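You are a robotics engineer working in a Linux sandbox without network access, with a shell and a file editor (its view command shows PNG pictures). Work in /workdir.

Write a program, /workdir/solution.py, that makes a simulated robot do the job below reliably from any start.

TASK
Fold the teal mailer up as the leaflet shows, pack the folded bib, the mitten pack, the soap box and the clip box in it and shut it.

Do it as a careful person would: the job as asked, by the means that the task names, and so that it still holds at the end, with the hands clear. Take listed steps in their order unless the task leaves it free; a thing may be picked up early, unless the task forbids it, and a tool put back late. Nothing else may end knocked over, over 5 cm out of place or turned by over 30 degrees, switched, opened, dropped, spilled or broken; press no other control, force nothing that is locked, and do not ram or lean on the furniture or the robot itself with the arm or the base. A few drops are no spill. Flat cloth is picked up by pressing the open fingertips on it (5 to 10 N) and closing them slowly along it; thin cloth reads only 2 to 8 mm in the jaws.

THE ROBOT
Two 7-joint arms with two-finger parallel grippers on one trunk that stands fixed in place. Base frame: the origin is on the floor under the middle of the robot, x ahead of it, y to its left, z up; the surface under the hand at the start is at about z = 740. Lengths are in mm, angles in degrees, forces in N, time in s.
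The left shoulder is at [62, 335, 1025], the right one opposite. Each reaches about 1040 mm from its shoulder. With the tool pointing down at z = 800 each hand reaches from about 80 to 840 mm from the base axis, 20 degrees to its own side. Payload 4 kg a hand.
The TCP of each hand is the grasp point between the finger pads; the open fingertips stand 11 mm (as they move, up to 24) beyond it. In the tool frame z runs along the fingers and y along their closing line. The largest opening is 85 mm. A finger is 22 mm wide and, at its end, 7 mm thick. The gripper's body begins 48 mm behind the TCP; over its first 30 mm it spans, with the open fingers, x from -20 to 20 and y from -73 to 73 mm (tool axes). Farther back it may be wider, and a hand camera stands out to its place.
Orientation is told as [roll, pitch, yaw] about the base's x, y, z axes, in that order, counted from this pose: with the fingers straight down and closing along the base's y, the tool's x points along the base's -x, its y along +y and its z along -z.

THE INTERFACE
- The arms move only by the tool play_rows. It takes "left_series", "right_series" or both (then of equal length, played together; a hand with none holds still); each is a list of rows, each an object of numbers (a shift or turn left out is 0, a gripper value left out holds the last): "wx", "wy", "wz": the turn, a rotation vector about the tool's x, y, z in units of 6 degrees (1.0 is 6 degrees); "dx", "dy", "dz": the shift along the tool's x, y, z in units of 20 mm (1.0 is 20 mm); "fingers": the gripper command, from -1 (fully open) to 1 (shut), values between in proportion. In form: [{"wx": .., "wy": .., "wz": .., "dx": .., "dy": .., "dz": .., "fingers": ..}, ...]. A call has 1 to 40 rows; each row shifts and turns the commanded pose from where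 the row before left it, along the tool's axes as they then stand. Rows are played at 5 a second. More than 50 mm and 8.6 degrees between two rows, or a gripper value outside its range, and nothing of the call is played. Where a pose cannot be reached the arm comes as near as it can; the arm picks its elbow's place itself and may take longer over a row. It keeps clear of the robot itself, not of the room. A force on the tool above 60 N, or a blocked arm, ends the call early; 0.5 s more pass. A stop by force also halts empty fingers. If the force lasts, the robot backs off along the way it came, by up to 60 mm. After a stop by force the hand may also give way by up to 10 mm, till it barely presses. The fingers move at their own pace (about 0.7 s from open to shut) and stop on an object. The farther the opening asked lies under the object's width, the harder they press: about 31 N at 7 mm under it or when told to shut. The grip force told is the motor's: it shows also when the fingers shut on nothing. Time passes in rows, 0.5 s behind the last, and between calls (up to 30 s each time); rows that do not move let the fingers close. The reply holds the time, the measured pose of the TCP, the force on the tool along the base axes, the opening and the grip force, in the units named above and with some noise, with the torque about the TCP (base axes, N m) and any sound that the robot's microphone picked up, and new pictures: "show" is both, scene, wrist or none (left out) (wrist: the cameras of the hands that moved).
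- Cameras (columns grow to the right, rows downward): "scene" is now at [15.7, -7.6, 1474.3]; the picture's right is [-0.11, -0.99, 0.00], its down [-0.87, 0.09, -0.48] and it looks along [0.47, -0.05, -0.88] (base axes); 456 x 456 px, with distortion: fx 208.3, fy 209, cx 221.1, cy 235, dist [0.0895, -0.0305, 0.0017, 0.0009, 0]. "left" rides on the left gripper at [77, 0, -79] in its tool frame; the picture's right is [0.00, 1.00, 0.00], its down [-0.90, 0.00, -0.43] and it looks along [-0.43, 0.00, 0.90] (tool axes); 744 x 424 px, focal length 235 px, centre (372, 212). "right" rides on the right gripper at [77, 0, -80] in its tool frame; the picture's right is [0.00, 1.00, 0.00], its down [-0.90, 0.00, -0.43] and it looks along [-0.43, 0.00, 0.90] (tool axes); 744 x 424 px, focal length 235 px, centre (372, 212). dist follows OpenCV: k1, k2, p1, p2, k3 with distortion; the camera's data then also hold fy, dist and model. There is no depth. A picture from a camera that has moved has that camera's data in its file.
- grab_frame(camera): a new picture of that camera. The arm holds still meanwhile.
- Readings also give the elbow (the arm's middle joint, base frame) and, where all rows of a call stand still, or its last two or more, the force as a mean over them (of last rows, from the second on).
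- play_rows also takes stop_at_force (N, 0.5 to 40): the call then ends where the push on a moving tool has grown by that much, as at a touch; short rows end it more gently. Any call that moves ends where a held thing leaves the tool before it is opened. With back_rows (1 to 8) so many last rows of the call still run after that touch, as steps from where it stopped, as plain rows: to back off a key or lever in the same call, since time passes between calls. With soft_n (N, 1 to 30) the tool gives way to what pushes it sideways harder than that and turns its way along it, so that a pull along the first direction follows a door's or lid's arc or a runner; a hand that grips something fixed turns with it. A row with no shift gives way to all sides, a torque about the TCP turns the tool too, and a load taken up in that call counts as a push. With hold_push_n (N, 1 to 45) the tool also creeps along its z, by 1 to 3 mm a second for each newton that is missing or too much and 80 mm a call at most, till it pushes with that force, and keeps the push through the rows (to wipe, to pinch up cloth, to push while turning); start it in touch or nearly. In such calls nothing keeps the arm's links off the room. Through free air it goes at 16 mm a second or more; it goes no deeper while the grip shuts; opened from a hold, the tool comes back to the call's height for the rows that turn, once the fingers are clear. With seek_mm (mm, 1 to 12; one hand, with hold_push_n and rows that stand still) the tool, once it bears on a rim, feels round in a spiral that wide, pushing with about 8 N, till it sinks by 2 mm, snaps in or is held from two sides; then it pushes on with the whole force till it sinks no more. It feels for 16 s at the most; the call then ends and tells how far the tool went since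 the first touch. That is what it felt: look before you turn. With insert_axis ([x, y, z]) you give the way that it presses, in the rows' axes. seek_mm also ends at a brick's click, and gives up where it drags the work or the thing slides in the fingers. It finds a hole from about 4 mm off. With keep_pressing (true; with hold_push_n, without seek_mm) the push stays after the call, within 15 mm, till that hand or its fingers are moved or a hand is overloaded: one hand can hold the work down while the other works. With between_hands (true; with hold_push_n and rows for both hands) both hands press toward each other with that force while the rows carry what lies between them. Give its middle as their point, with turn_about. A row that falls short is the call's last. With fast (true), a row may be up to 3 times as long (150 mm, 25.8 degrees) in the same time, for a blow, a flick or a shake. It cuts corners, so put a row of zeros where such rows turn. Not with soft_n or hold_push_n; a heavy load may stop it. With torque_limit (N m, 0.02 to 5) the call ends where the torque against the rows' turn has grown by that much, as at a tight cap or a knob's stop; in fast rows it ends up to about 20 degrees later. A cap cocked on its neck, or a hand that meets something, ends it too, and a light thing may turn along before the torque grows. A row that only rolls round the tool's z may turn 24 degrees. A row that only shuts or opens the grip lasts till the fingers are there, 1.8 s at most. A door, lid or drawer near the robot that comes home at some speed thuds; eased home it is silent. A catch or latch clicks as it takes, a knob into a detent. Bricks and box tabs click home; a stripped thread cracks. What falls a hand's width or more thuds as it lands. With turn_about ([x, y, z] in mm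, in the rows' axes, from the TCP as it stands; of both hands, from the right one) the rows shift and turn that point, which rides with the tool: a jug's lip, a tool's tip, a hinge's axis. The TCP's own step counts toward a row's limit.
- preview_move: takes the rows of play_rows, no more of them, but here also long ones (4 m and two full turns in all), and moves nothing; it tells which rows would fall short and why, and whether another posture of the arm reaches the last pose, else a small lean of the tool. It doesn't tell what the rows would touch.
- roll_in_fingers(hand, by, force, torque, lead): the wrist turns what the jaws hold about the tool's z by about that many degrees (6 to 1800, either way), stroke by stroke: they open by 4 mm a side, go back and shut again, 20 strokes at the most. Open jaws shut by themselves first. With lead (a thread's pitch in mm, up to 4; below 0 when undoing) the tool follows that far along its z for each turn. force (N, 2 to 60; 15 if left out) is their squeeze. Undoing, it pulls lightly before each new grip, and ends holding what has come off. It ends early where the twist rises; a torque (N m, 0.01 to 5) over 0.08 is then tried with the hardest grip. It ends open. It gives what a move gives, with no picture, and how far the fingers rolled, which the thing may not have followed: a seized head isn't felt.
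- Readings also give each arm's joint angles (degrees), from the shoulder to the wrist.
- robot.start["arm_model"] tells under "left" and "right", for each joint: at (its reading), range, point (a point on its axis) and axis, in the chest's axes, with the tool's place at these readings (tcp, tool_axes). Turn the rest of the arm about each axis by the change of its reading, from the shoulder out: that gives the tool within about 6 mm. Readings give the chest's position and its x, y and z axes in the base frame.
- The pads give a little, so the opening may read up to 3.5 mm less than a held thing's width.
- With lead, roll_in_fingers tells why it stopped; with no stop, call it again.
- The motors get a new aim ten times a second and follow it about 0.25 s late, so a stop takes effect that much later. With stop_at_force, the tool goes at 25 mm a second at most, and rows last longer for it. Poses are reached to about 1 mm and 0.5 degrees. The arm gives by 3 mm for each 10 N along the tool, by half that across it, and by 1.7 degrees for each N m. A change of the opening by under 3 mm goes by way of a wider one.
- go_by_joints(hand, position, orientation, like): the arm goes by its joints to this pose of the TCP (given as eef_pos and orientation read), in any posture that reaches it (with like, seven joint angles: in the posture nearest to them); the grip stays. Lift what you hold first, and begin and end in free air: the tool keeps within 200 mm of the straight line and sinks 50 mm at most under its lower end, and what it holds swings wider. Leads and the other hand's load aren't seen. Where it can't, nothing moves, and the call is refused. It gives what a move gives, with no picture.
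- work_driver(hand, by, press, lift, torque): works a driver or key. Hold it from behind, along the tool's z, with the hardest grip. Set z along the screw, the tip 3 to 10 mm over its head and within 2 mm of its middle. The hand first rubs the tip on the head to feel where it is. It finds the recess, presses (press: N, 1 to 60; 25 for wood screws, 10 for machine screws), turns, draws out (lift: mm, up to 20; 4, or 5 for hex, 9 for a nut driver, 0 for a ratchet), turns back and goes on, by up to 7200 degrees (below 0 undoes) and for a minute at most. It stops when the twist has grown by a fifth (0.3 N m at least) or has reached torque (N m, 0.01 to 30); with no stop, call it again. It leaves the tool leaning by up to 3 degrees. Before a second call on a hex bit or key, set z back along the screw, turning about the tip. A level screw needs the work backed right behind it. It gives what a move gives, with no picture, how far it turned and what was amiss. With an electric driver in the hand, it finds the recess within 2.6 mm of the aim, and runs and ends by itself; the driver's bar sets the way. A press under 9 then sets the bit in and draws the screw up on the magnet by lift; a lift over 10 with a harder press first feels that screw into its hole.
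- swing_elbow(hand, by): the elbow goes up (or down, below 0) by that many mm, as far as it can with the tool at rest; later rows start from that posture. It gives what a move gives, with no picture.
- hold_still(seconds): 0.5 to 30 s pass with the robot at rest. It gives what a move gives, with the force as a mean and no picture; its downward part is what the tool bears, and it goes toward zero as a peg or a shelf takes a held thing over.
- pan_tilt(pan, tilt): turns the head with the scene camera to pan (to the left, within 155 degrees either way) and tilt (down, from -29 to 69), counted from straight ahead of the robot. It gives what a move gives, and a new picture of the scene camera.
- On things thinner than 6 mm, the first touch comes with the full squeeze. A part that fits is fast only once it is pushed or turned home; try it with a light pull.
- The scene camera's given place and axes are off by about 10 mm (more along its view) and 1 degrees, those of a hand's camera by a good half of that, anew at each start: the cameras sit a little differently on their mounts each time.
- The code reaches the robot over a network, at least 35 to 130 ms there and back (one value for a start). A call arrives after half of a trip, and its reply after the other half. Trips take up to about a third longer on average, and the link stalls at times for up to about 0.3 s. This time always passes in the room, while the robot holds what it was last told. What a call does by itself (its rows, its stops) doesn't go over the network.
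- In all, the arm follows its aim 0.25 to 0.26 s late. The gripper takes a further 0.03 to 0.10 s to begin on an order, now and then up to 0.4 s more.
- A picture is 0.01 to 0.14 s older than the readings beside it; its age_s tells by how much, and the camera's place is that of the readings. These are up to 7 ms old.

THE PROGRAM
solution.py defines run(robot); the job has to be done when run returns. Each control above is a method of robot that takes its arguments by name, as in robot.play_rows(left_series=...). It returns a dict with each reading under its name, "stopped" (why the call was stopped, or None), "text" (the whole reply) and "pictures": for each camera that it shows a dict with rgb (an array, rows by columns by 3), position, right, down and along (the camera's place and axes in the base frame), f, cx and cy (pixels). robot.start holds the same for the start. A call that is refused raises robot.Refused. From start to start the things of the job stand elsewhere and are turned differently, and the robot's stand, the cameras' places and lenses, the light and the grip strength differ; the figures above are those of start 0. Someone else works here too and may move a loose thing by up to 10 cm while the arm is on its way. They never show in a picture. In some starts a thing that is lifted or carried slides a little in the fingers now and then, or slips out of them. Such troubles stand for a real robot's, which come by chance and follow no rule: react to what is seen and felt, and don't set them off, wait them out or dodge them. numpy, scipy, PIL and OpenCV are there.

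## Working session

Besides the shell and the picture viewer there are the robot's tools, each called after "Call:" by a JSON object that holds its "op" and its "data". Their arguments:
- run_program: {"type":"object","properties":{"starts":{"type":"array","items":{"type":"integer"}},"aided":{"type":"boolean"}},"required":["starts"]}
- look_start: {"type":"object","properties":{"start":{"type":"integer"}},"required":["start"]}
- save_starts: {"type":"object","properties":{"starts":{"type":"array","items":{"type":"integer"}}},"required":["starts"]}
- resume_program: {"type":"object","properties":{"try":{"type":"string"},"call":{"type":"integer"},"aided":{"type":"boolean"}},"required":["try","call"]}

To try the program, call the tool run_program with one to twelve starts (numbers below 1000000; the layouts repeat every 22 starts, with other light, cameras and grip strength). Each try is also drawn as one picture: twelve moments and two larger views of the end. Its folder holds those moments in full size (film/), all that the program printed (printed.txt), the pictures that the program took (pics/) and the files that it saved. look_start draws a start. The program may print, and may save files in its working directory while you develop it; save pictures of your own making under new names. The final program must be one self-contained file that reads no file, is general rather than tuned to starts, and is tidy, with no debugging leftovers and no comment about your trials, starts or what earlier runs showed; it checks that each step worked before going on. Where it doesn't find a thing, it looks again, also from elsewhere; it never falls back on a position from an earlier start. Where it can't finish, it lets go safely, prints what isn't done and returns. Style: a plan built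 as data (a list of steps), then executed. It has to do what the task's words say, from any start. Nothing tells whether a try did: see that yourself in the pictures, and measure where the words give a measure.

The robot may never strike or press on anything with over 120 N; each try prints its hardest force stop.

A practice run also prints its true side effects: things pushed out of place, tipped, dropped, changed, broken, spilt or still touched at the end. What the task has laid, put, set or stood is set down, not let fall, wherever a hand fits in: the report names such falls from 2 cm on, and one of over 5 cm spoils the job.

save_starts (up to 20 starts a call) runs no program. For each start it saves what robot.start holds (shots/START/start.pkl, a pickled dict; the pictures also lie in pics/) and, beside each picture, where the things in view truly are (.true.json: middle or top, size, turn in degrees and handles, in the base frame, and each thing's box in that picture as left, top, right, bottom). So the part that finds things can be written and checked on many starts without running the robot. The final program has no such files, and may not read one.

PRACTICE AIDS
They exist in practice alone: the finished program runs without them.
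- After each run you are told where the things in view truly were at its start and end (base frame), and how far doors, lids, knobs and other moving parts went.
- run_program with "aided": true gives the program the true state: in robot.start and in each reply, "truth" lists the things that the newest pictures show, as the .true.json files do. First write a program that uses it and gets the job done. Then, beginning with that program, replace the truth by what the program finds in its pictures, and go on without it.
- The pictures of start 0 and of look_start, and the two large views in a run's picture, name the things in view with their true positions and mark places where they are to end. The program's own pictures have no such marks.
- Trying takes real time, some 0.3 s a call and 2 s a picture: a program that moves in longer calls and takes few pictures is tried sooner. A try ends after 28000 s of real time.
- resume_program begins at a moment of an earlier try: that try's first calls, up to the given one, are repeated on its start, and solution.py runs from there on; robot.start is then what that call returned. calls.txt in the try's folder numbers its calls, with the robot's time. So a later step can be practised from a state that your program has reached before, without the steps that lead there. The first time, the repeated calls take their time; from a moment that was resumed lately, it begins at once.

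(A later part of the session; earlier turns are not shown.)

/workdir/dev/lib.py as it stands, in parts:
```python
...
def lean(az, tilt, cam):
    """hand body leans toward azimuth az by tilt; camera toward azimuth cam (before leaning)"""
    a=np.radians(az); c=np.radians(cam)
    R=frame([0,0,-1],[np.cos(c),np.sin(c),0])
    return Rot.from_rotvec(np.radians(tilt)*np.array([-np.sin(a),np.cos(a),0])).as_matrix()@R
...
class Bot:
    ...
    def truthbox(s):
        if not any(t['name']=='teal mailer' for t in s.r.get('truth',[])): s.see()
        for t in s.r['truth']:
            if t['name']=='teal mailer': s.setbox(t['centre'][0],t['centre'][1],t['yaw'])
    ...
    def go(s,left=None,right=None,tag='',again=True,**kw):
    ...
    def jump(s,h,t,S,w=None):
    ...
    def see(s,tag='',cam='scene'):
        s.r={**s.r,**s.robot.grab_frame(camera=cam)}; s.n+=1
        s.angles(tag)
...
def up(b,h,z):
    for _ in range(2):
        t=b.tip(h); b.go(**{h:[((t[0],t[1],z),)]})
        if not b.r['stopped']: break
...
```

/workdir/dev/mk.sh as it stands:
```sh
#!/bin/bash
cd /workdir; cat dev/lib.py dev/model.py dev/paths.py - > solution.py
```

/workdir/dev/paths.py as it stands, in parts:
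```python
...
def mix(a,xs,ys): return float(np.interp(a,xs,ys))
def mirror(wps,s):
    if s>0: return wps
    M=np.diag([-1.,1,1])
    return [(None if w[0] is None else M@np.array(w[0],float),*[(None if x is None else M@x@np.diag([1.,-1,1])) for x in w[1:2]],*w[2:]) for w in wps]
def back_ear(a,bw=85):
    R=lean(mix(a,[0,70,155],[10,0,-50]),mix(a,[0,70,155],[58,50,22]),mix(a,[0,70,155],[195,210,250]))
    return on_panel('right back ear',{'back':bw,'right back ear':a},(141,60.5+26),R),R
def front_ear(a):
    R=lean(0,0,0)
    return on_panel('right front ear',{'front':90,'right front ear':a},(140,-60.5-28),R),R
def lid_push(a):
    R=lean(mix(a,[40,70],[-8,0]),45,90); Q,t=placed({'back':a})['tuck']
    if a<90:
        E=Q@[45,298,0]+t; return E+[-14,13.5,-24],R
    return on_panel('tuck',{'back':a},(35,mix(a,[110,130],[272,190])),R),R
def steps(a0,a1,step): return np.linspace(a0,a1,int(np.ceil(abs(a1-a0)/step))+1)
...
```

```bash
cd /workdir
python3 - <<'EOF'
s=open('dev/paths.py').read()
s=s.replace("E+[-14,13.5,-24]","E+[-14,mix(a,[36,44],[24,14]),-24]").replace("mix(a,[110,130],[272,190])","mix(a,[108,132],[272,146])").replace("[-8,0]),45,90)","[-8,0]),mix(a,[110,135],[45,30]),90)")
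open('dev/paths.py','w').write(s)
EOF
sed -n 42,48p runs/028_start20/calls.txt | tr '\n' ';'
dev/mk.sh <<'EOF'
def run(robot):
    b=Bot(robot); b.truthbox(); b.w['right']=0
    b.go(right=[(lid_push(36)[0]+[120,0,20],),lid_push(36)]); b.see('behind')
    a0=36
    for a in (90,134,156):
        b.go(right=[lid_push(x) for x in steps(a0,a,3)]); b.see(f'lid {a}'); a0=a
    b.log=False
    b.go(right=[lid_push(x) for x in steps(a0,70,3)]); b.see('free')
    b.go(right=[(lid_push(70)[0]+[200,0,30],),((250,-60,230),)])
    b.jump('right',(55,-64,120),lean(0,0,0),85); b.see(); b.truthbox(); b.log=True
    b.go(right=[((55,-60.5,42),)]); b.go(right=[(None,None,0),(None,),(None,),(None,)]); b.see('gripped')
    up(b,'left',80); b.see(); b.truthbox()
    M=lambda w:mirror(w,-1)
    t,R=back_ear(-25); t=t+[0,12,0]
    b.jump('left',*M([(t+[90,0,70],R)])[0],0); b.joints=True
    b.go(left=M([(t+[40,0,5],R),(t,R)]),show='wrist'); b.see('at ear')
    a0=-15
    for a in (45,90,155):
        b.go(left=M([back_ear(x) for x in steps(a0,a,8)])); b.see(f'ear {a}'); a0=a
    b.go(left=M([back_ear(x) for x in steps(a0,100,8)]))
    t=back_ear(100)[0]
    b.go(left=M([(t+[15,-20,0],),(t+[50,-40,90],)]),show='wrist'); b.see('free')
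    t,R=front_ear(-15)
    b.jump('left',*M([(t+[0,0,90],R)])[0],0); b.joints=False
    b.go(left=M([(t,R)]+[front_ear(x) for x in steps(-15,155,8)])); b.see('ear')
    b.go(left=M([front_ear(x) for x in steps(155,70,8)]))
    up(b,'left',130); b.see('free','left')
EOF
```

```text
42 83.2 s grab_frame;43 84.6 s play_rows;44 85.8 s play_rows;45 91.2 s go_by_joints;46 91.2 s grab_frame;47 93.9 s play_rows;48 94.0 s grab_frame;
```

Call:
{"op": "resume_program", "data": {"try": "028_start20", "call": 45, "aided": true}}

```text
start 20: the program ran to its end; ended at 188 s after 38 calls; force stops 0; side effects: gift mailer front is still touched; picture: runs/029_start20/film.png
truly, at the start (base frame, mm): teal mailer middle [562.0, -1.0, 741.0], turned -89.0 degrees; folded bib middle [711.0, 230.0, 748.0], turned -142.0 degrees; teal mailer inside top [566.0, -1.0, 743.0], turned -89.0 degrees; mitten pack middle [543.0, 352.0, 748.0], turned -77.0 degrees; soap box middle [512.0, -411.0, 749.0], turned 149.0 degrees; clip box middle [699.0, -221.0, 748.0], turned 49.0 degrees; teal mailer right inner wall middle [567.0, -205.0, 741.0], turned to 0.0 degrees (shut 90.0, open 0.0); teal mailer right wall top middle [566.0, -171.0, 741.0], turned to 0.0 degrees (shut 90.0, open 0.0); teal mailer right front ear middle [474.0, -130.0, 741.0], turned to -0.0 degrees (shut 90.0, open 0.0); teal mailer right outer wall middle [565.0, -136.0, 741.0], turned to -0.0 degrees (shut 90.0, open 0.0); teal mailer left front ear middle [468.0, 124.0, 741.0], turned to -0.0 degrees (shut 90.0, open 0.0); teal mailer left wall top middle [557.0, 169.0, 741.0], turned to 0.0 degrees (shut 90.0, open 0.0); teal mailer left outer wall middle [558.0, 134.0, 741.0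], turned to -0.0 degrees (shut 90.0, open 0.0); teal mailer left inner wall middle [556.0, 203.0, 741.0], turned to 0.0 degrees (shut 90.0, open 0.0); teal mailer right back ear middle [656.0, -125.0, 741.0], turned to 0.0 degrees (shut 90.0, open 0.0); teal mailer front wall middle [470.0, -3.0, 741.0], turned to 0.0 degrees (shut 90.0, open 0.0)
truly, at the end (base frame, mm): teal mailer middle [505.0, -3.0, 744.0], turned -89.0 degrees; folded bib middle [711.0, 230.0, 748.0], turned -142.0 degrees; teal mailer inside top [509.0, -3.0, 746.0], turned -89.0 degrees; mitten pack middle [543.0, 352.0, 748.0], turned -77.0 degrees; soap box middle [512.0, -411.0, 749.0], turned 149.0 degrees; clip box middle [699.0, -221.0, 748.0], turned 49.0 degrees; teal mailer front wall middle [444.0, -5.0, 775.0], turned to 89.5 degrees (shut 90.0, open 0.0); teal mailer right front ear middle [446.0, -132.0, 771.0], turned to 0.1 degrees (shut 90.0, open 0.0); teal mailer right outer wall middle [507.0, -138.0, 742.0], turned to 1.5 degrees (shut 90.0, open 0.0); teal mailer left front ear middle [469.0, 99.0, 777.0], turned to 81.4 degrees (shut 90.0, open 0.0); teal mailer left lid wing middle [593.0, 110.0, 866.0], turned to 7.2 degrees (shut 90.0, open 0.0); teal mailer left back ear middle [549.0, 104.0, 784.0], turned to 72.9 degrees (shut 90.0, open 0.0); teal mailer right wall top middle [508.0, -173.0, 742.0], turned to 0.0 degrees (shut 90.0, open 0.0); teal mailer back wall middle [576.0, -3.0, 774.0], turned to 70.6 degrees (shut 90.0, open 0.0); teal mailer left outer wall middle [502.0, 132.0, 747.0], turned to -1.2 degrees (shut 90.0, open 0.0); teal mailer right back ear middle [578.0, -130.0, 769.0], turned to -0.7 degrees (shut 90.0, open 0.0)
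truly, parts that move: teal mailer right inner wall turns from 90 (shut) to 0 (open) degrees: 0 at the start, 0 to 0 on the way, -0 at the end; teal mailer right wall top turns from 90 (shut) to 0 (open) degrees: 0 at the start, 0 to 0 on the way, 0 at the end; teal mailer right front ear turns from 90 (shut) to 0 (open) degrees: -0 at the start, -0 to 0.1 on the way, 0.1 at the end; teal mailer right outer wall turns from 90 (shut) to 0 (open) degrees: -0 at the start, -0 to 1.7 on the way, 1.5 at the end; teal mailer left front ear turns from 90 (shut) to 0 (open) degrees: -0 at the start, -0 to 156.9 on the way, 81.4 at the end; teal mailer left wall top turns from 90 (shut) to 0 (open) degrees: 0 at the start, -0.3 to 0.2 on the way, -0.1 at the end; teal mailer left outer wall turns from 90 (shut) to 0 (open) degrees: -0 at the start, -1.2 to 0.2 on the way, -1.2 at the end; teal mailer left inner wall turns from 90 (shut) to 0 (open) degrees: 0 at the start, 0 to 0.4 on the way, 0.1 at the end
5] 0.3 F[-0.5  1.2  0.9] w0.1 oF[-1.6 -2.5 12.1]  
    6 lid 134 507,-5,742 y-90 t0 BW=131 FW=57 L=4
7  r tip[ 33.7 -12.5  48.9] e[-1.   1.3  4.4] 0.7 F[-1.4  3.4  5.8] w0.1 oF[-1.1 -1.5 10.2]  
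    8 lid 156 504,-5,741 y-90 t0 BW=142 FW=57 LBE=-9 L=27 RBE=-9
    10 free 504,-5,742 y-90 t0 BW=77 LBE=-1 L=10 TF=1
    14  505,-5,742 y-90 t0 FW=57 LBE=-1 L=10
15  r tip[ 55.3 -61.   42.5] e[ 0.3 -0.5  0.3] 0.1 F[-0.2  0.   0.1] w85.4 oF[-0.1 -1.6 11.5]  
16  r tip[ 55.  -59.2  42.6] e[0.  1.2 0.7] 0.5 F[-1.   2.   0.3] w3.0 oF[-0.  -1.3 11.9]  
    17 gripped 507,-5,742 y-90 t0 BW=77 FW=89 LBE=-1
18  l tip[-206.6    1.    74.3] e[-0.1 -0.4 -5.6] 0.1 F[-0.5 -1.   0.9] w85.1 oF[-0.3  0.8  0.9]  
    19  505,-4,742 y-89 t0 BW=75 FW=89 LBE=-1
21 jump left [-223.5   99.2   94.6] [-33.  69. -37.  68. -20.  73. 124.] 0.0 [-34.  69. -39.  68. -19.  72. 123.] 
22  l tip[-133.7   98.6   25.1] e[ 0.1 -0.5  0.1] 0.5 F[-0.8 -0.7  0. ] w0.0 oF[-1.   0.3  1.2] j[-26  75 -38  71 -20  60 125] 
    23 at ear 505,-4,742 y-89 t0 BW=73 FW=89 LBE=-1 RBE=-1
24  l tip[-138.6   42.9   30.2] e[-0.8  0.   1.2] 0.2 F[-0.6  0.2  0.4] w0.0 oF[-0.3 -2.7  1.1] j[-33  68 -44  93 -18  41 138] 
    25 ear 45 504,-4,742 y-88 t0 BW=88 FW=90 LBE=39
26  l tip[-115.8   24.    31.8] e[-4.4  1.3  0.8] 0.9 F[-6.1  1.6 -0.4] w0.0 oF[ 5.9 -0.8  0.3] j[-33  61 -49 112 -13  12 147] 
    27 ear 90 506,-9,745 y-91 t2 FW=92 LBE=74 LLW=4 LOW=-1 L=9
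28  l tip[-69.7  32.6  31.4] e[-0.1 -1.5  1.7] 0.3 F[-0.5 -0.5  0.6] w0.0 oF[0. 0. 3.] j[ 22  39  -6 111  -9   9 143] 
    29 ear 155 505,-3,745 y-89 t2 BW=72 FW=90 LBE=141 LLW=7 LOW=-1 L=8 ROW=2
30  l tip[-105.1   20.4   32.1] e[-0.9 -0.7  1.2] 0.5 F[-0.2 -0.5  0.2] w0.0 oF[-0.5 -0.8  2.8] j[-27  57 -47 115  -8   5 143] 
31  l tip[-155.3  -19.5  122.1] e[-1.  -0.8  1.2] 0.2 F[ 0.4 -0.  -0.5] w0.0 oF[ 0.6 -0.   2.3] j[-41  42 -54 121 -16  17 148] 
    32 free 505,-3,744 y-89 t2 FW=90 LBE=73 LLW=7 LOW=-1 ROW=2
33 jump left [-136.   -81.4  119.9] [   8.   29.  -29.  106.   18.   50. -137.] 0.0 [  10.   28.  -25.  106.   15.   49. -134.] 
34  l tip[-70.6 -32.1  29.4] e[-0.2  0.6  0. ] 0.5 F[-0.4  1.1 -0.5] w0.0 oF[ 0.8 -0.5  2.6]  
    35 ear 505,-4,744 y-89 t1 BW=71 FW=89 LBE=73 LFE=157 LOW=-1 ROW=2
36  l tip[-127.6  -27.9   28.9] e[-0.1  0.5 -0.5] 0.4 F[ 0.1 -0.   0.2] w0.0 oF[0.6 0.4 3.1]  
37  l tip[-127.5  -27.1  130.2] e[0.2 0.7 0.2] 0.4 F[-0.2  0.9  0.4] w0.0 oF[ 0.2 -0.3  2.3]  
    38 free 505,-3,744 y-89 t1 BW=71 FW=90 LBE=73 LFE=81 LLW=7 LOW=-1 RBE=-1 ROW=2
```

```bash
cd /workdir; ls runs/029_start20/pics | tail -8; python3 -c "
from PIL import Image
import glob
fs=sorted(glob.glob('runs/029_start20/pics/0*_left.png'))[-3:]
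ims=[Image.open(f) for f in fs]
W=Image.new('RGB',(744*2,424*2))
for i,im in enumerate(ims): W.paste(im,((i%2)*744,(i//2)*424))
W.paste(Image.open(sorted(glob.glob('runs/029_start20/pics/0*_scene.png'))[-1]).crop((100,100,356,312)).resize((512,424)),(744,424))
W.save('pics/a.png')
"
```

```text
094_left.json
094_left.png
095_scene.json
095_scene.png
099_scene.json
099_scene.png
102_left.json
102_left.png
```

View /workdir/pics/a.png

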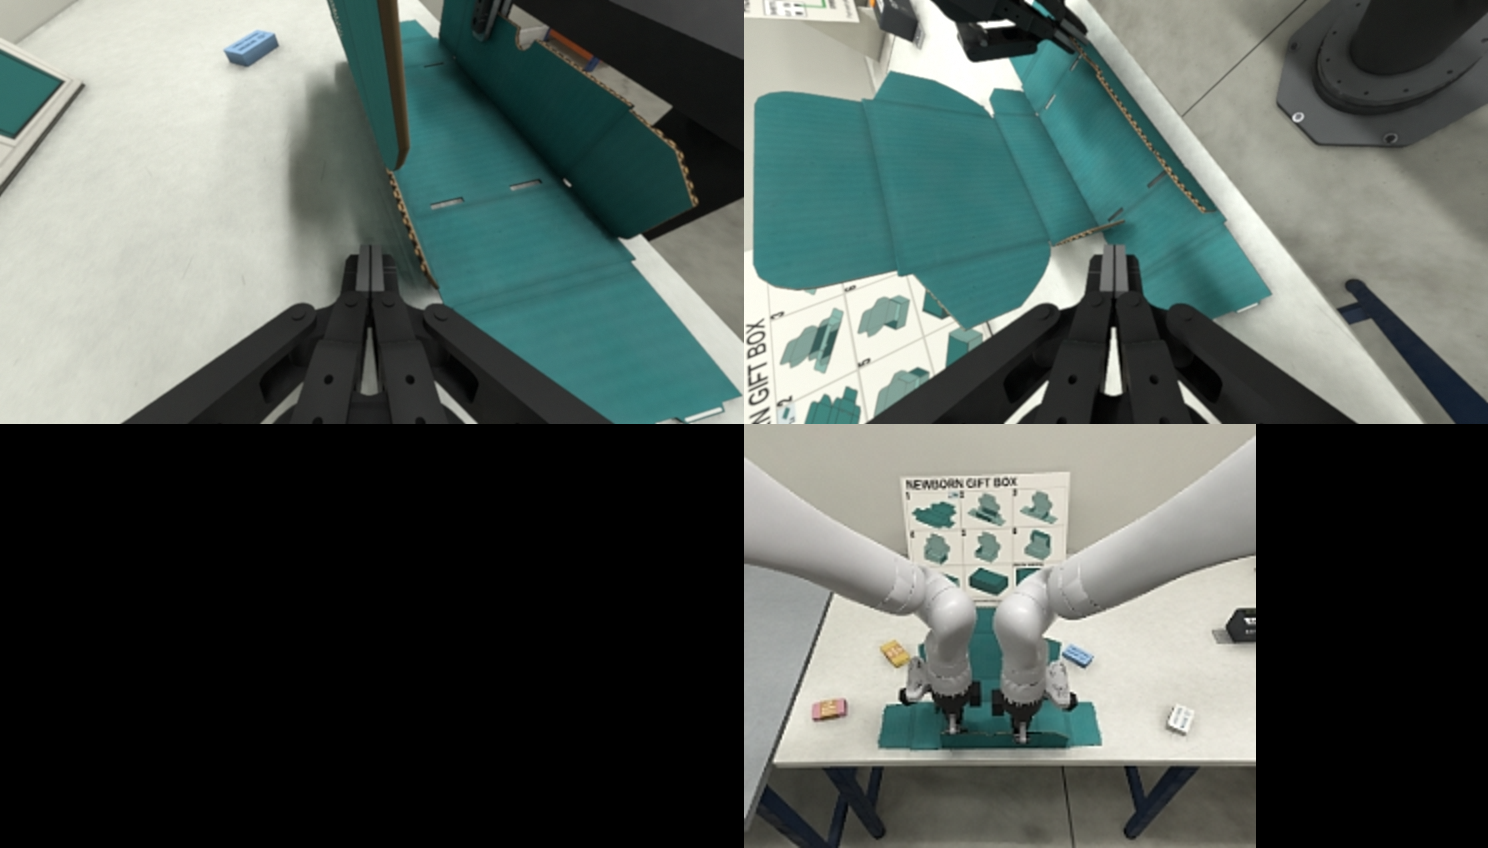

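```bash
cd /workdir && ls && cat dev/lib.py
```

```text
dev
pics
runs
shots
solution.py
start0
import numpy as np, pickle, re
from scipy.spatial.transform import Rotation as Rot
R0 = np.diag([-1.0, 1.0, -1.0])
HANDS=('left','right')
ARM_MODEL={'left': {'at': [-0.33, 15.91, -32.97, 84.52, 8.66, 82.13, 147.18], 'range': [[-175.0, 175.0], [-126.0, 126.0], [-175.0, 175.0], [2.0, 145.0], [-175.0, 175.0], [-117.0, 117.0], [-175.0, 175.0]], 'point': [[60.0, 330.0, -128.4], [60.0, 335.4, 0.0], [117.6, 342.1, 202.3], [171.9, 337.0, 405.6], [342.1, 219.7, 378.0], [430.2, 162.7, 363.5], [430.1, 162.6, 196.0]], 'axis': [[0.0, 0.0, -1.0], [-0.0057, 1.0, 0.0], [0.2741, 0.0016, 0.9617], [0.5186, 0.8419, -0.1492], [0.8324, -0.537, -0.137], [0.5421, 0.8403, 0.0], [0.0, 0.0001, -1.0]], 'slides': [False, False, False, False, False, False, False], 'tcp': [430.1, 162.6, 54.0], 'tool_axes': [[-1.0, 0.0001, 0.0], [0.0001, 1.0, 0.0001], [0.0, 0.0001, -1.0]]}, 'right': {'at': [-28.29, 29.45, -64.08, 83.18, 26.46, 83.59, 144.27], 'range': [[-175.0, 175.0], [-126.0, 126.0], [-175.0, 175.0], [2.0, 145.0], [-175.0, 175.0], [-117.0, 117.0], [-175.0, 175.0]], 'point': [[60.0, -330.0, -128.4], [57.5, -334.7, 0.0], [145.5, -389.4, 183.2], [233.5, -433.6, 369.2], [398.7, -308.0, 349.1], [484.2, -246.4, 337.5], [484.4, -246.2, 170.0]], 'axis': [[0.0, 0.0, 1.0], [0.474, 0.8805, 0.0], [-0.4329, 0.233, -0.8708], [-0.4825, 0.7561, 0.4422], [-0.8075, -0.5796, 0.11], [-0.5832, 0.8123, -0.0008], [-0.0018, -0.0003, 1.0]], 'slides': [False, False, False, False, False, False, False], 'tcp': [484.6, -246.2, 28.0], 'tool_axes': [[-1.0, 0.0011, -0.0018], [0.0011, 1.0, 0.0003], [0.0018, 0.0003, -1.0]]}}
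def unit(v):
    v=np.asarray(v,float); return v/np.linalg.norm(v)
def tip_len(w):
    return 11+np.sqrt(57.5**2-(37-(85.4-w)/2)**2)-44
def frame(z, x):
    """tool axes: z along fingers, x (camera side) as near to x as can be"""
    z=unit(z); x=np.asarray(x,float); x=unit(x-z*(x@z))
    return np.column_stack([x,np.cross(z,x),z])
def lean(az, tilt, cam):
    """hand body leans toward azimuth az by tilt; camera toward azimuth cam (before leaning)"""
    a=np.radians(az); c=np.radians(cam)
    R=frame([0,0,-1],[np.cos(c),np.sin(c),0])
    return Rot.from_rotvec(np.radians(tilt)*np.array([-np.sin(a),np.cos(a),0])).as_matrix()@R
CH=np.array([0,0,1024.8])
def rodr(a,t):
    K=np.array([[0,-a[2],a[1]],[a[2],0,-a[0]],[-a[1],a[0],0]]); return np.eye(3)+np.sin(t)*K+(1-np.cos(t))*K@K
class Arm:
    def __init__(s,m):
        s.at=np.array(m['at']); s.rng=np.array(m['range']); s.P=np.array(m['point'])+CH
        s.A=np.array(m['axis']); s.A/=np.linalg.norm(s.A,axis=1)[:,None]
        s.tcp=np.array(m['tcp'])+CH; s.R=Rot.from_matrix(np.array(m['tool_axes']).T).as_matrix()
    def fk(s,q):
        R=np.eye(3); t=np.zeros(3); P=[]; A=[]
        for i in range(7):
            P.append(R@s.P[i]+t); A.append(R@s.A[i])
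            Q=rodr(s.A[i],np.radians(q[i]-s.at[i])); t=t+R@(s.P[i]-Q@s.P[i]); R=R@Q
        return R@s.tcp+t,R@s.R,np.array(P),np.array(A)
    def ik(s,p,R,q,it=60,ref=None):
        q=np.array(q,float)
        for _ in range(it):
            x,S,P,A=s.fk(q)
            e=np.r_[(p-x)/300,Rot.from_matrix(R@S.T).as_rotvec()]
            J=np.vstack([np.cross(A,x-P).T/300,A.T])
            Ji=J.T@np.linalg.inv(J@J.T+1e-3*np.eye(6)); d=Ji@e
            if ref is not None: d+=0.1*(np.eye(7)-Ji@J)@np.radians(ref-q)
            d*=min(1,0.3/max(abs(d).max(),1e-9))
            q=np.clip(q+np.degrees(d),s.rng[:,0],s.rng[:,1])
            if ref is None and abs(e).max()<1e-4: break
        x,S,P,A=s.fk(q)
        return q,np.linalg.norm(p-x),np.degrees(np.linalg.norm(Rot.from_matrix(R@S.T).as_rotvec()))
SEED={'left':np.array([10,45,-30,80,20,70,0.]),'right':np.array([10,45,-30,80,20,70,0.])}
def posture(arm,h,p,R):
    best=None
    for j7 in (0,-120,120):
        q=SEED[h].copy(); q[6]=j7
        q,ep,ea=arm.ik(p,R,q)
        c=ep+ea*5+max(0,abs(q[6])-160)+abs(q[2]+30)*0.05
        if best is None or c<best[0]: best=(c,q,ep,ea)
    return best[1:]
class Bot:
    def __init__(s, robot):
        s.robot=robot; s.r=robot.start
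        s.cmd={h:s.meas(h) for h in HANDS}
        s.w={h:(s.r[h+'_width'] if s.r[h+'_width']>2 else 0) for h in HANDS}
        s.O=np.array([0,0,740.]); s.B=np.eye(3); s.n=0; s.strict=True; s.log=True; s.joints=False
        s.arm={h:Arm(ARM_MODEL[h]) for h in HANDS}
    def meas(s,h):
        r=s.r
        return np.array(r[h+'_eef_pos'], float), Rot.from_euler('xyz', r[h+'_orientation'], degrees=True).as_matrix() @ R0
    def setbox(s,x,y,yaw):
        s.O=np.array([x,y,740.]); s.B=Rot.from_euler('z',yaw,degrees=True).as_matrix()
    def truthbox(s):
        if not any(t['name']=='teal mailer' for t in s.r.get('truth',[])): s.see()
        for t in s.r['truth']:
            if t['name']=='teal mailer': s.setbox(t['centre'][0],t['centre'][1],t['yaw'])
    def tip(s,h):
        p,R=s.meas(h)
        return s.B.T@(p+R[:,2]*tip_len(max(0,s.r[h+'_width']))-s.O)
    def force(s,h): return s.B.T@np.array(s.r[h+'_wrist_force'])
    def rows(s,h,wps):
        """wps: (tip in box frame, R in box frame or None, width or None, speed mm/row)"""
        p,R=s.cmd[h]; w=s.w[h]; out=[]
        for wp in wps:
            wp=list(wp)+[None]*(4-len(wp))
            t,S,w2,sp=wp
            S=R if S is None else s.B@S
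            w2=w if w2 is None else w2
            sp=sp or 30
            t0=p+R[:,2]*tip_len(w)
            t1=t0 if t is None else s.O+s.B@np.array(t,float)
            rv=Rot.from_matrix(R.T@S).as_rotvec()
            n=int(max(1,np.ceil(np.linalg.norm(t1-t0)/sp-1e-6),np.ceil(np.degrees(np.linalg.norm(rv))/8), np.ceil(abs(w2-w)/25)))
            Ra=R; wa=w
            for i in range(1,n+1):
                Ri=Ra@Rot.from_rotvec(rv*i/n).as_matrix(); wi=wa+(w2-wa)*i/n
                pi=t0+(t1-t0)*i/n-Ri[:,2]*tip_len(wi)
                out.append((pi,Ri,wi)); p,R,w=pi,Ri,wi
        return out
    def go(s,left=None,right=None,tag='',again=True,**kw):
        ser={h:s.rows(h,w) for h,w in (('left',left),('right',right)) if w}
        n=max(len(v) for v in ser.values())
        for h in ser: ser[h]+= [ser[h][-1]]*(n-len(ser[h]))
        show=kw.pop('show','none')
        for k in range(0,n,40):
            args={}
            for h in ser:
                p,R=s.cmd[h]; rows=[]
                for (q,S,w) in ser[h][k:k+40]:
                    d=R.T@(q-p)/20; a=np.degrees(Rot.from_matrix(R.T@S).as_rotvec())/6
                    row=dict(dx=d[0],dy=d[1],dz=d[2],wx=a[0],wy=a[1],wz=a[2])
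                    if w!=s.w[h]: row['fingers']=float(np.clip(1-2*w/85,-1,1))
                    rows.append(row); p,R=q,S; s.w[h]=w
                s.cmd[h]=(p,R); args[h+'_series']=rows
            s.r=s.robot.play_rows(**args,show=(show if k+40>=n else 'none'),**kw); s.n+=1
            if s.r['stopped'] and 'left the tool' in s.r['text'] and again:
                for h in ser: s.cmd[h]=s.meas(h)
                return s.go(left=left,right=right,tag=tag,again=False,show=show,**kw)
            if 'out of reach' in s.r['text'] and s.strict: raise RuntimeError(s.extra())
            if s.r['stopped']:
                for h in ser:
                    s.cmd[h]=s.meas(h)
                    if s.w[h]==0 and s.r[h+'_width']>1: s.w[h]=s.r[h+'_width']
                break
        for h in ser:
            p,R=s.meas(h); q,S=s.cmd[h]
            e=s.B.T@(p-q); ea=np.degrees(np.linalg.norm(Rot.from_matrix(R.T@S).as_rotvec()))
            if s.log: print(f"{s.n} {tag} {h[0]} tip{np.round(s.tip(h),1)} e{np.round(e,1)} {ea:.1f} F{np.round(s.force(h),1)} w{s.r[h+'_width']}"+(f" oF{np.round(s.force(HANDS[h=='left']),1)}" if len(ser)==1 else ''), f"j{np.round(s.r[h+'_joint angles']).astype(int)}" if s.joints else '', s.extra())
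            elif s.r['stopped'] and 'stop_at_force' not in kw: print(s.n,'STOP',h,s.extra())
            if np.linalg.norm(e)>2+np.linalg.norm(s.force(h))/1.2 or ea>4 or 'hold_push_n' in kw or 'soft_n' in kw: s.cmd[h]=(p,R)
        return s.r
    def jump(s,h,t,S,w=None):
        if w is not None and w!=s.w[h]:
            lg=s.log; s.log=False; s.go(**{h:[(None,None,w)]}); s.log=lg
        R=s.B@S; p=s.O+s.B@np.array(t,float)-R[:,2]*tip_len(s.w[h])
        q,ep,ea=posture(s.arm[h],h,p,R)
        o=Rot.from_matrix(R@R0).as_euler('xyz',degrees=True)
        s.r=s.robot.go_by_joints(hand=h,position=[float(v) for v in p],orientation=[float(v) for v in o],like=[float(v) for v in q]); s.n+=1
        s.cmd[h]=s.meas(h)
        if s.log or ep>1: print(s.n,'jump',h,np.round(s.tip(h),1),np.round(q),round(ep,1),np.round(s.r[h+'_joint angles']),s.extra())
    def extra(s):
        return ' | '.join(l for l in s.r['text'].split('\n') if not re.match(r'(stopped in row \d+ \(\w+ hand\): the force on the tool changed|left_|right_|time_s|chest|head|left joints|right joints)',l))[:200]
    def see(s,tag='',cam='scene'):
        s.r={**s.r,**s.robot.grab_frame(camera=cam)}; s.n+=1
        s.angles(tag)
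    def angles(s,tag=''):
        ab=lambda n:''.join(w[0] for w in n.split()[2:]).upper().replace('WT','T')
        T=s.r.get('truth',[])
        m=[t for t in T if t['name']=='teal mailer']
        print('   ',s.n,tag,('%d,%d,%d y%d t%d'%(*m[0]['centre'],m[0]['yaw'],m[0]['tilt'])) if m else '',' '.join(f"{ab(t['name'])}={t['now']:.0f}" for t in sorted(T,key=lambda t:t['name']) if 'now' in t and abs(t['now'])>0.6))
np.set_printoptions(suppress=True)
def ang(b,name):
    for t in b.r.get('truth',[]):
        if t['name']=='teal mailer '+name: return t['now']
def mf(b,h):
    return b.B.T@np.array(b.r.get(h+'_mean force',b.r[h+'_wrist_force']))
def hold(b,h,u,v,n=25,z=14):
    b.go(**{h:[((u,v,z),)]})
    b.go(**{h:[((u,v,-10),None,None,2)]},stop_at_force=6)
    ax=b.cmd[h][1].T@np.array([0,0,-1.])
    b.go(**{h:[(None,)]*6},hold_push_n=n,keep_pressing=True,insert_axis=[float(a) for a in ax])
def up(b,h,z):
    for _ in range(2):
        t=b.tip(h); b.go(**{h:[((t[0],t[1],z),)]})
        if not b.r['stopped']: break
def front_path(u,R,a0,a1,r=46,step=6,half=11):
    """tip waypoints pushing the front wall from a0 to a1"""
    z=R[:,2]; al=np.arctan2(z[1],-z[2]); out=[]
    n=np.array([0,np.cos(al),np.sin(al)])
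    cs=[sx*11*R[:,0]+sy*7.5*R[:,1] for sx in(-1,1) for sy in(-1,1)]
    for a in np.linspace(a0,a1,int(abs(a1-a0)/step)+2):
        A=np.radians(a); e=np.array([0,-np.cos(A),np.sin(A)]); N=np.array([0,np.sin(A),np.cos(A)])
        H=np.array([u,-60.5,1.35])-1.35*N
        if A<np.pi/2-al: p=H+62*e+(62-r)*np.array([0,np.sin(al),-np.cos(al)])-n*max(c@n for c in cs)
        else: p=H+r*e-max(cs,key=lambda c:c@N)*[0,1,1]
        out.append((p,R,None,8))
    return out
def rotm(axis,deg): return Rot.from_rotvec(unit(axis)*np.radians(deg)).as_matrix()
def arc(H,axis,t0,R0_,a0,a1,step=6,w=None):
    """waypoints of a tool pose (given at angle 0) turned about a hinge"""
    H=np.array(H,float); out=[]
    for a in np.linspace(a0,a1,int(abs(a1-a0)/step)+2)[1:]:
        Q=rotm(axis,a); out.append((H+Q@(np.array(t0,float)-H),Q@R0_,w,20))
    return out
def campose(u,v,z,cam,tilt=25):
    R=lean(0,0,cam)@rotm((0,1,0),tilt)
    return np.array([u,v,z])-R@np.array([77,0,-79-11]),R
```

```bash
cd /workdir && cat dev/model.py dev/paths.py dev/geo.py dev/mk.sh; sed -n '/^def run/,$p' solution.py; ls runs
```

```text
# ---- the mailer, in its own frame: u to the right, v to the back, origin in the middle of the base
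CARD=2.7
def both(half): return half+[(-u,v) for u,v in half[::-1]]
PANELS={  # name: parent, point on the crease, crease axis, outline when flat
 'base':(None,(0,0),(1,0),both([(103.5,-60.5),(103.5,60.5)])),
 'front':('base',(0,-60.5),(-1,0),both([(11,-123),(100.7,-123),(100.7,-60.5)])),
 'back':('base',(0,60.5),(1,0),both([(100.7,60.5),(100.7,124)])),
 'lid':('back',(0,124),(1,0),both([(92.4,124),(92.4,241.3)])),
 'tuck':('lid',(0,241.3),(1,0),both([(87.3,241.3),(87.3,276),(85.6,284.4),(80.9,291.6),(73.7,296.3),(65.3,298)])),
}
for side,s in (('right',1),('left',-1)):
    for name,parent,u,outline in (
      ('front ear','front',100.7,[(100.7,-121),(131.5,-119),(156.1,-105.5),(156.1,-67.5),(152.5,-63.5),(100.7,-63.5)]),
      ('back ear','back',100.7,[(100.7,63.5),(152.5,63.5),(156.1,67.5),(156.1,106.3),(131.5,119.7),(100.7,122)]),
      ('outer','base',103.5,[(103.5,-61.7),(166.7,-61.7),(166.7,61.7),(103.5,61.7)]),
      ('top',side+' outer',166.7,[(166.7,-57.3),(173.7,-57.3),(173.7,57.3),(166.7,57.3)]),
      ('inner',side+' top',173.7,[(173.7,-57),(233.8,-54.3),(233.8,54.3),(173.7,57)]),
      ('wing','lid',92.4,[(92.4,127),(100,127.5),(110,132),(120,139),(130,149.5),(138,161),(145.8,177),(145.8,215.5),(92.4,234)])):
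        PANELS[side+' '+name]=(parent,(s*u,0),(0,-s),[(s*a,b) for a,b in outline[::s]])
def placed(angles):
    """rotation and shift of each panel for these crease angles"""
    out={}
    for name,(parent,point,axis,_) in PANELS.items():
        R,t=out.get(parent,(np.eye(3),np.zeros(3)))
        Q=Rot.from_rotvec(np.radians(angles.get(name,0))*np.r_[axis,0]).as_matrix(); H=np.r_[point,CARD/2]
        out[name]=(R@Q,t+R@(H-Q@H))
    return out
def support(R,n,w=0):
    """the fingertip corner that leads along n, from the middle between the tips"""
    return max((sx*11*R[:,0]+sy*(w/2+7)*R[:,1] for sx in(-1,1) for sy in(-1,1)),key=lambda c:c@n)
def lead(R,n,w=0): return support(R,n,w)@n
def on_panel(name,angles,point,R):
    """where the shut fingertip stands when it bears on the outer face of a panel at this point of the flat blank"""
    Q,t=placed(angles)[name]; n=Q[:,2]
    return Q@np.r_[point,0]+t-n*lead(R,n)
def mix(a,xs,ys): return float(np.interp(a,xs,ys))
def mirror(wps,s):
    if s>0: return wps
    M=np.diag([-1.,1,1])
    return [(None if w[0] is None else M@np.array(w[0],float),*[(None if x is None else M@x@np.diag([1.,-1,1])) for x in w[1:2]],*w[2:]) for w in wps]
def back_ear(a,bw=85):
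    R=lean(mix(a,[0,70,155],[10,0,-50]),mix(a,[0,70,155],[58,50,22]),mix(a,[0,70,155],[195,210,250]))
    return on_panel('right back ear',{'back':bw,'right back ear':a},(141,60.5+26),R),R
def front_ear(a):
    R=lean(0,0,0)
    return on_panel('right front ear',{'front':90,'right front ear':a},(140,-60.5-28),R),R
def lid_push(a):
    R=lean(mix(a,[40,70],[-8,0]),mix(a,[110,135],[45,30]),90); Q,t=placed({'back':a})['tuck']
    if a<90:
        E=Q@[45,298,0]+t; return E+[-14,mix(a,[36,44],[24,14]),-24],R
    return on_panel('tuck',{'back':a},(35,mix(a,[108,132],[272,146])),R),R
def steps(a0,a1,step): return np.linspace(a0,a1,int(np.ceil(abs(a1-a0)/step))+1)
def clamp(a,u=80,d=16,w=50):
    """open jaws, leaning toward the robot, the lower finger under the front edge, which is raised by a about the back crease"""
    R=lean(-90,30,180)
    E=np.array([u,60.5,1.35])+rotm((-1,0,0),a)@[0,-183.5,0]
    return E+R[:,2]*d+np.array([0,np.cos(np.radians(30)),0.5])*(w/2-1),R,w,12
def wall_grip(u,base,wall,r=39,lift=(0,0,0),cam=180):
    """the tool on the front wall, with the base raised about the back crease and the wall at this angle from the table"""
    H=np.array([u,60.5,1.35])+rotm((-1,0,0),base)@[0,-121,0]
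    return H+rotm((-1,0,0),wall)@[0,-r,0]+lift,lean(-90,90-wall,cam)
import cv2
from PIL import Image
exec(open('/workdir/dev/ikt.py').read()); exec(open('/workdir/dev/model.py').read())
def prism(poly,hx,step=2.5):
    poly=np.array(poly,float); pts=[]
    for a,b in zip(poly,np.roll(poly,-1,0)):
        for t in np.linspace(0,1,int(np.linalg.norm(b-a)/step)+2): pts.append(a+(b-a)*t)
    pts=np.array(pts); return np.concatenate([np.c_[np.full(len(pts),x),pts] for x in np.linspace(-hx,hx,5)])
_G={}
def gripper(w):
    """points, measured from the middle between the fingertips, tool axes"""
    w=round(w)
    if w in _G: return _G[w]
    g=w/2; L=tip_len(w); k=(85-w)/85; parts={}
    dy=69-7*k; dz=-(98-10*k)
    f=[prism([(g,0),(g+7,0),(g+8,-37),(g,-37)],11),prism([(g+7,-8),(g+31.5,-48),(g+31.5,-56),(g+2,-50),(g+7,-37)],13.5),
       prism([(g+31.5,-50),(dy+2,dz+5),(dy,dz-6),(37,-L-88)],13.5),prism([(g+2,-42),(g+13,-42),(19,-L-78),(7,-L-78)],19.5)]
    parts['tip']=np.concatenate([f[0],f[0]*[1,-1,1]]); F=np.concatenate(f[1:]); parts['link']=np.concatenate([F,F*[1,-1,1]])
    a=np.radians(np.arange(0,360,8)); parts['body']=np.concatenate([np.c_[r*np.cos(a),r*np.sin(a),np.full(len(a),-L-z)] for z,r in [(z,38.5) for z in range(78,150,5)]+[(z,47) for z in range(150,330,10)]])
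    parts['cam']=prism([(-22,-70-L),(22,-70-L),(22,-115-L),(-22,-115-L)],22)+[77,0,0]
    _G[w]=parts; return parts
def cloud(t,R,w): return {k:np.array(t,float)+v@R.T for k,v in gripper(w).items()}
def pdist(P,name,T):
    R,t=T[name]; Q=(P-t)@R; poly=np.array(PANELS[name][3],float); a=poly; b=np.roll(poly,-1,0); d=b-a
    rel=Q[:,None,:2]-a; s=np.clip((rel*d).sum(2)/(d*d).sum(1),0,1); e=np.linalg.norm(rel-s[...,None]*d,axis=2).min(1)
    cr=d[:,0]*rel[...,1]-d[:,1]*rel[...,0]; inside=(cr>=-1e-6).all(1)|(cr<=1e-6).all(1)
    return (np.hypot(np.where(inside,0,e),Q[:,2]-1.35)-1.35).min()
def clear(t,R,w,ang,lim=8,other=None):
    C=cloud(t,R,w); T=placed(ang); out=[]
    for k,P in C.items():
        if P[:,2].min()<lim: out.append(f'{k}/table {P[:,2].min():.0f}')
        for n in PANELS:
            d=pdist(P,n,T)
            if d<lim: out.append(f'{k}/{n} {d:.0f}')
    if other is not None:
        from scipy.spatial import cKDTree
        d=cKDTree(np.concatenate(list(cloud(*other).values()))).query(np.concatenate(list(C.values())))[0].min()
        if d<40: out.append(f'HAND {d:.0f}')
    return ', '.join(out)
def reach(h,t,R,w,O=(510,0)):
    p,S=world(t,R,O=O,w=w); q,ep,ea=posture(Arm(ARM_MODEL[h]),h,p,S); sh=np.array([62,335*(1 if h=='left' else -1),1025])
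    return f'd{np.linalg.norm(p-309*S[:,2]-sh):.0f} j6 {q[5]:.0f} j7 {q[6]:.0f}'+(f' MISS {ep:.0f} {ea:.0f}' if ep>1 or ea>1 else '')
def draw(frames,file='/workdir/pics/a.png',s=1.0):
    rows=[]
    for hands,ang in frames:
        T=placed(ang); ims=[]
        for ax,org in (((0,2),(260,270)),((1,2),(200,270)),((0,1),(260,200))):
            im=np.full((int(340*s),int(520*s),3),255,'u1'); px=lambda P:np.c_[org[0]+P[:,ax[0]],org[1]-P[:,ax[1]]]*s
            for (t,R,w),col in zip(hands,((90,90,90),(200,120,120))):
                for P in cloud(t,R,w).values():
                    q=px(P).astype(int); ok=(q>=0).all(1)&(q[:,0]<im.shape[1])&(q[:,1]<im.shape[0]); im[q[ok,1],q[ok,0]]=col
            for n in PANELS:
                P=np.c_[PANELS[n][3],np.full(len(PANELS[n][3]),1.35)]@T[n][0].T+T[n][1]; cv2.polylines(im,[px(P).astype('i4')],True,(0,140,140),1)
            ims.append(im)
        rows.append(np.hstack(ims))
    Image.fromarray(np.vstack(rows)).save(file)
#!/bin/bash
cd /workdir; cat dev/lib.py dev/model.py dev/paths.py - > solution.py
def run(robot):
    b=Bot(robot); b.truthbox(); b.w['right']=0
    b.go(right=[(lid_push(36)[0]+[120,0,20],),lid_push(36)]); b.see('behind')
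    a0=36
    for a in (90,134,156):
        b.go(right=[lid_push(x) for x in steps(a0,a,3)]); b.see(f'lid {a}'); a0=a
    b.log=False
    b.go(right=[lid_push(x) for x in steps(a0,70,3)]); b.see('free')
    b.go(right=[(lid_push(70)[0]+[200,0,30],),((250,-60,230),)])
    b.jump('right',(55,-64,120),lean(0,0,0),85); b.see(); b.truthbox(); b.log=True
    b.go(right=[((55,-60.5,42),)]); b.go(right=[(None,None,0),(None,),(None,),(None,)]); b.see('gripped')
    up(b,'left',80); b.see(); b.truthbox()
    M=lambda w:mirror(w,-1)
    t,R=back_ear(-25); t=t+[0,12,0]
    b.jump('left',*M([(t+[90,0,70],R)])[0],0); b.joints=True
    b.go(left=M([(t+[40,0,5],R),(t,R)]),show='wrist'); b.see('at ear')
    a0=-15
    for a in (45,90,155):
        b.go(left=M([back_ear(x) for x in steps(a0,a,8)])); b.see(f'ear {a}'); a0=a
    b.go(left=M([back_ear(x) for x in steps(a0,100,8)]))
    t=back_ear(100)[0]
    b.go(left=M([(t+[15,-20,0],),(t+[50,-40,90],)]),show='wrist'); b.see('free')
    t,R=front_ear(-15)
    b.jump('left',*M([(t+[0,0,90],R)])[0],0); b.joints=False
    b.go(left=M([(t,R)]+[front_ear(x) for x in steps(-15,155,8)])); b.see('ear')
    b.go(left=M([front_ear(x) for x in steps(155,70,8)]))
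    up(b,'left',130); b.see('free','left')
003_start0
004_start20
005_start20
006_start20
007_start20
008_start20
009_start20
010_start20
011_start20
012_start20
013_start20
014_start20
015_start20
016_start20
017_start20
018_start20
019_start20
020_start20
021_start20
022_start20
023_start20
024_start20
025_start20
026_start20
027_start20
028_start20
029_start20
```

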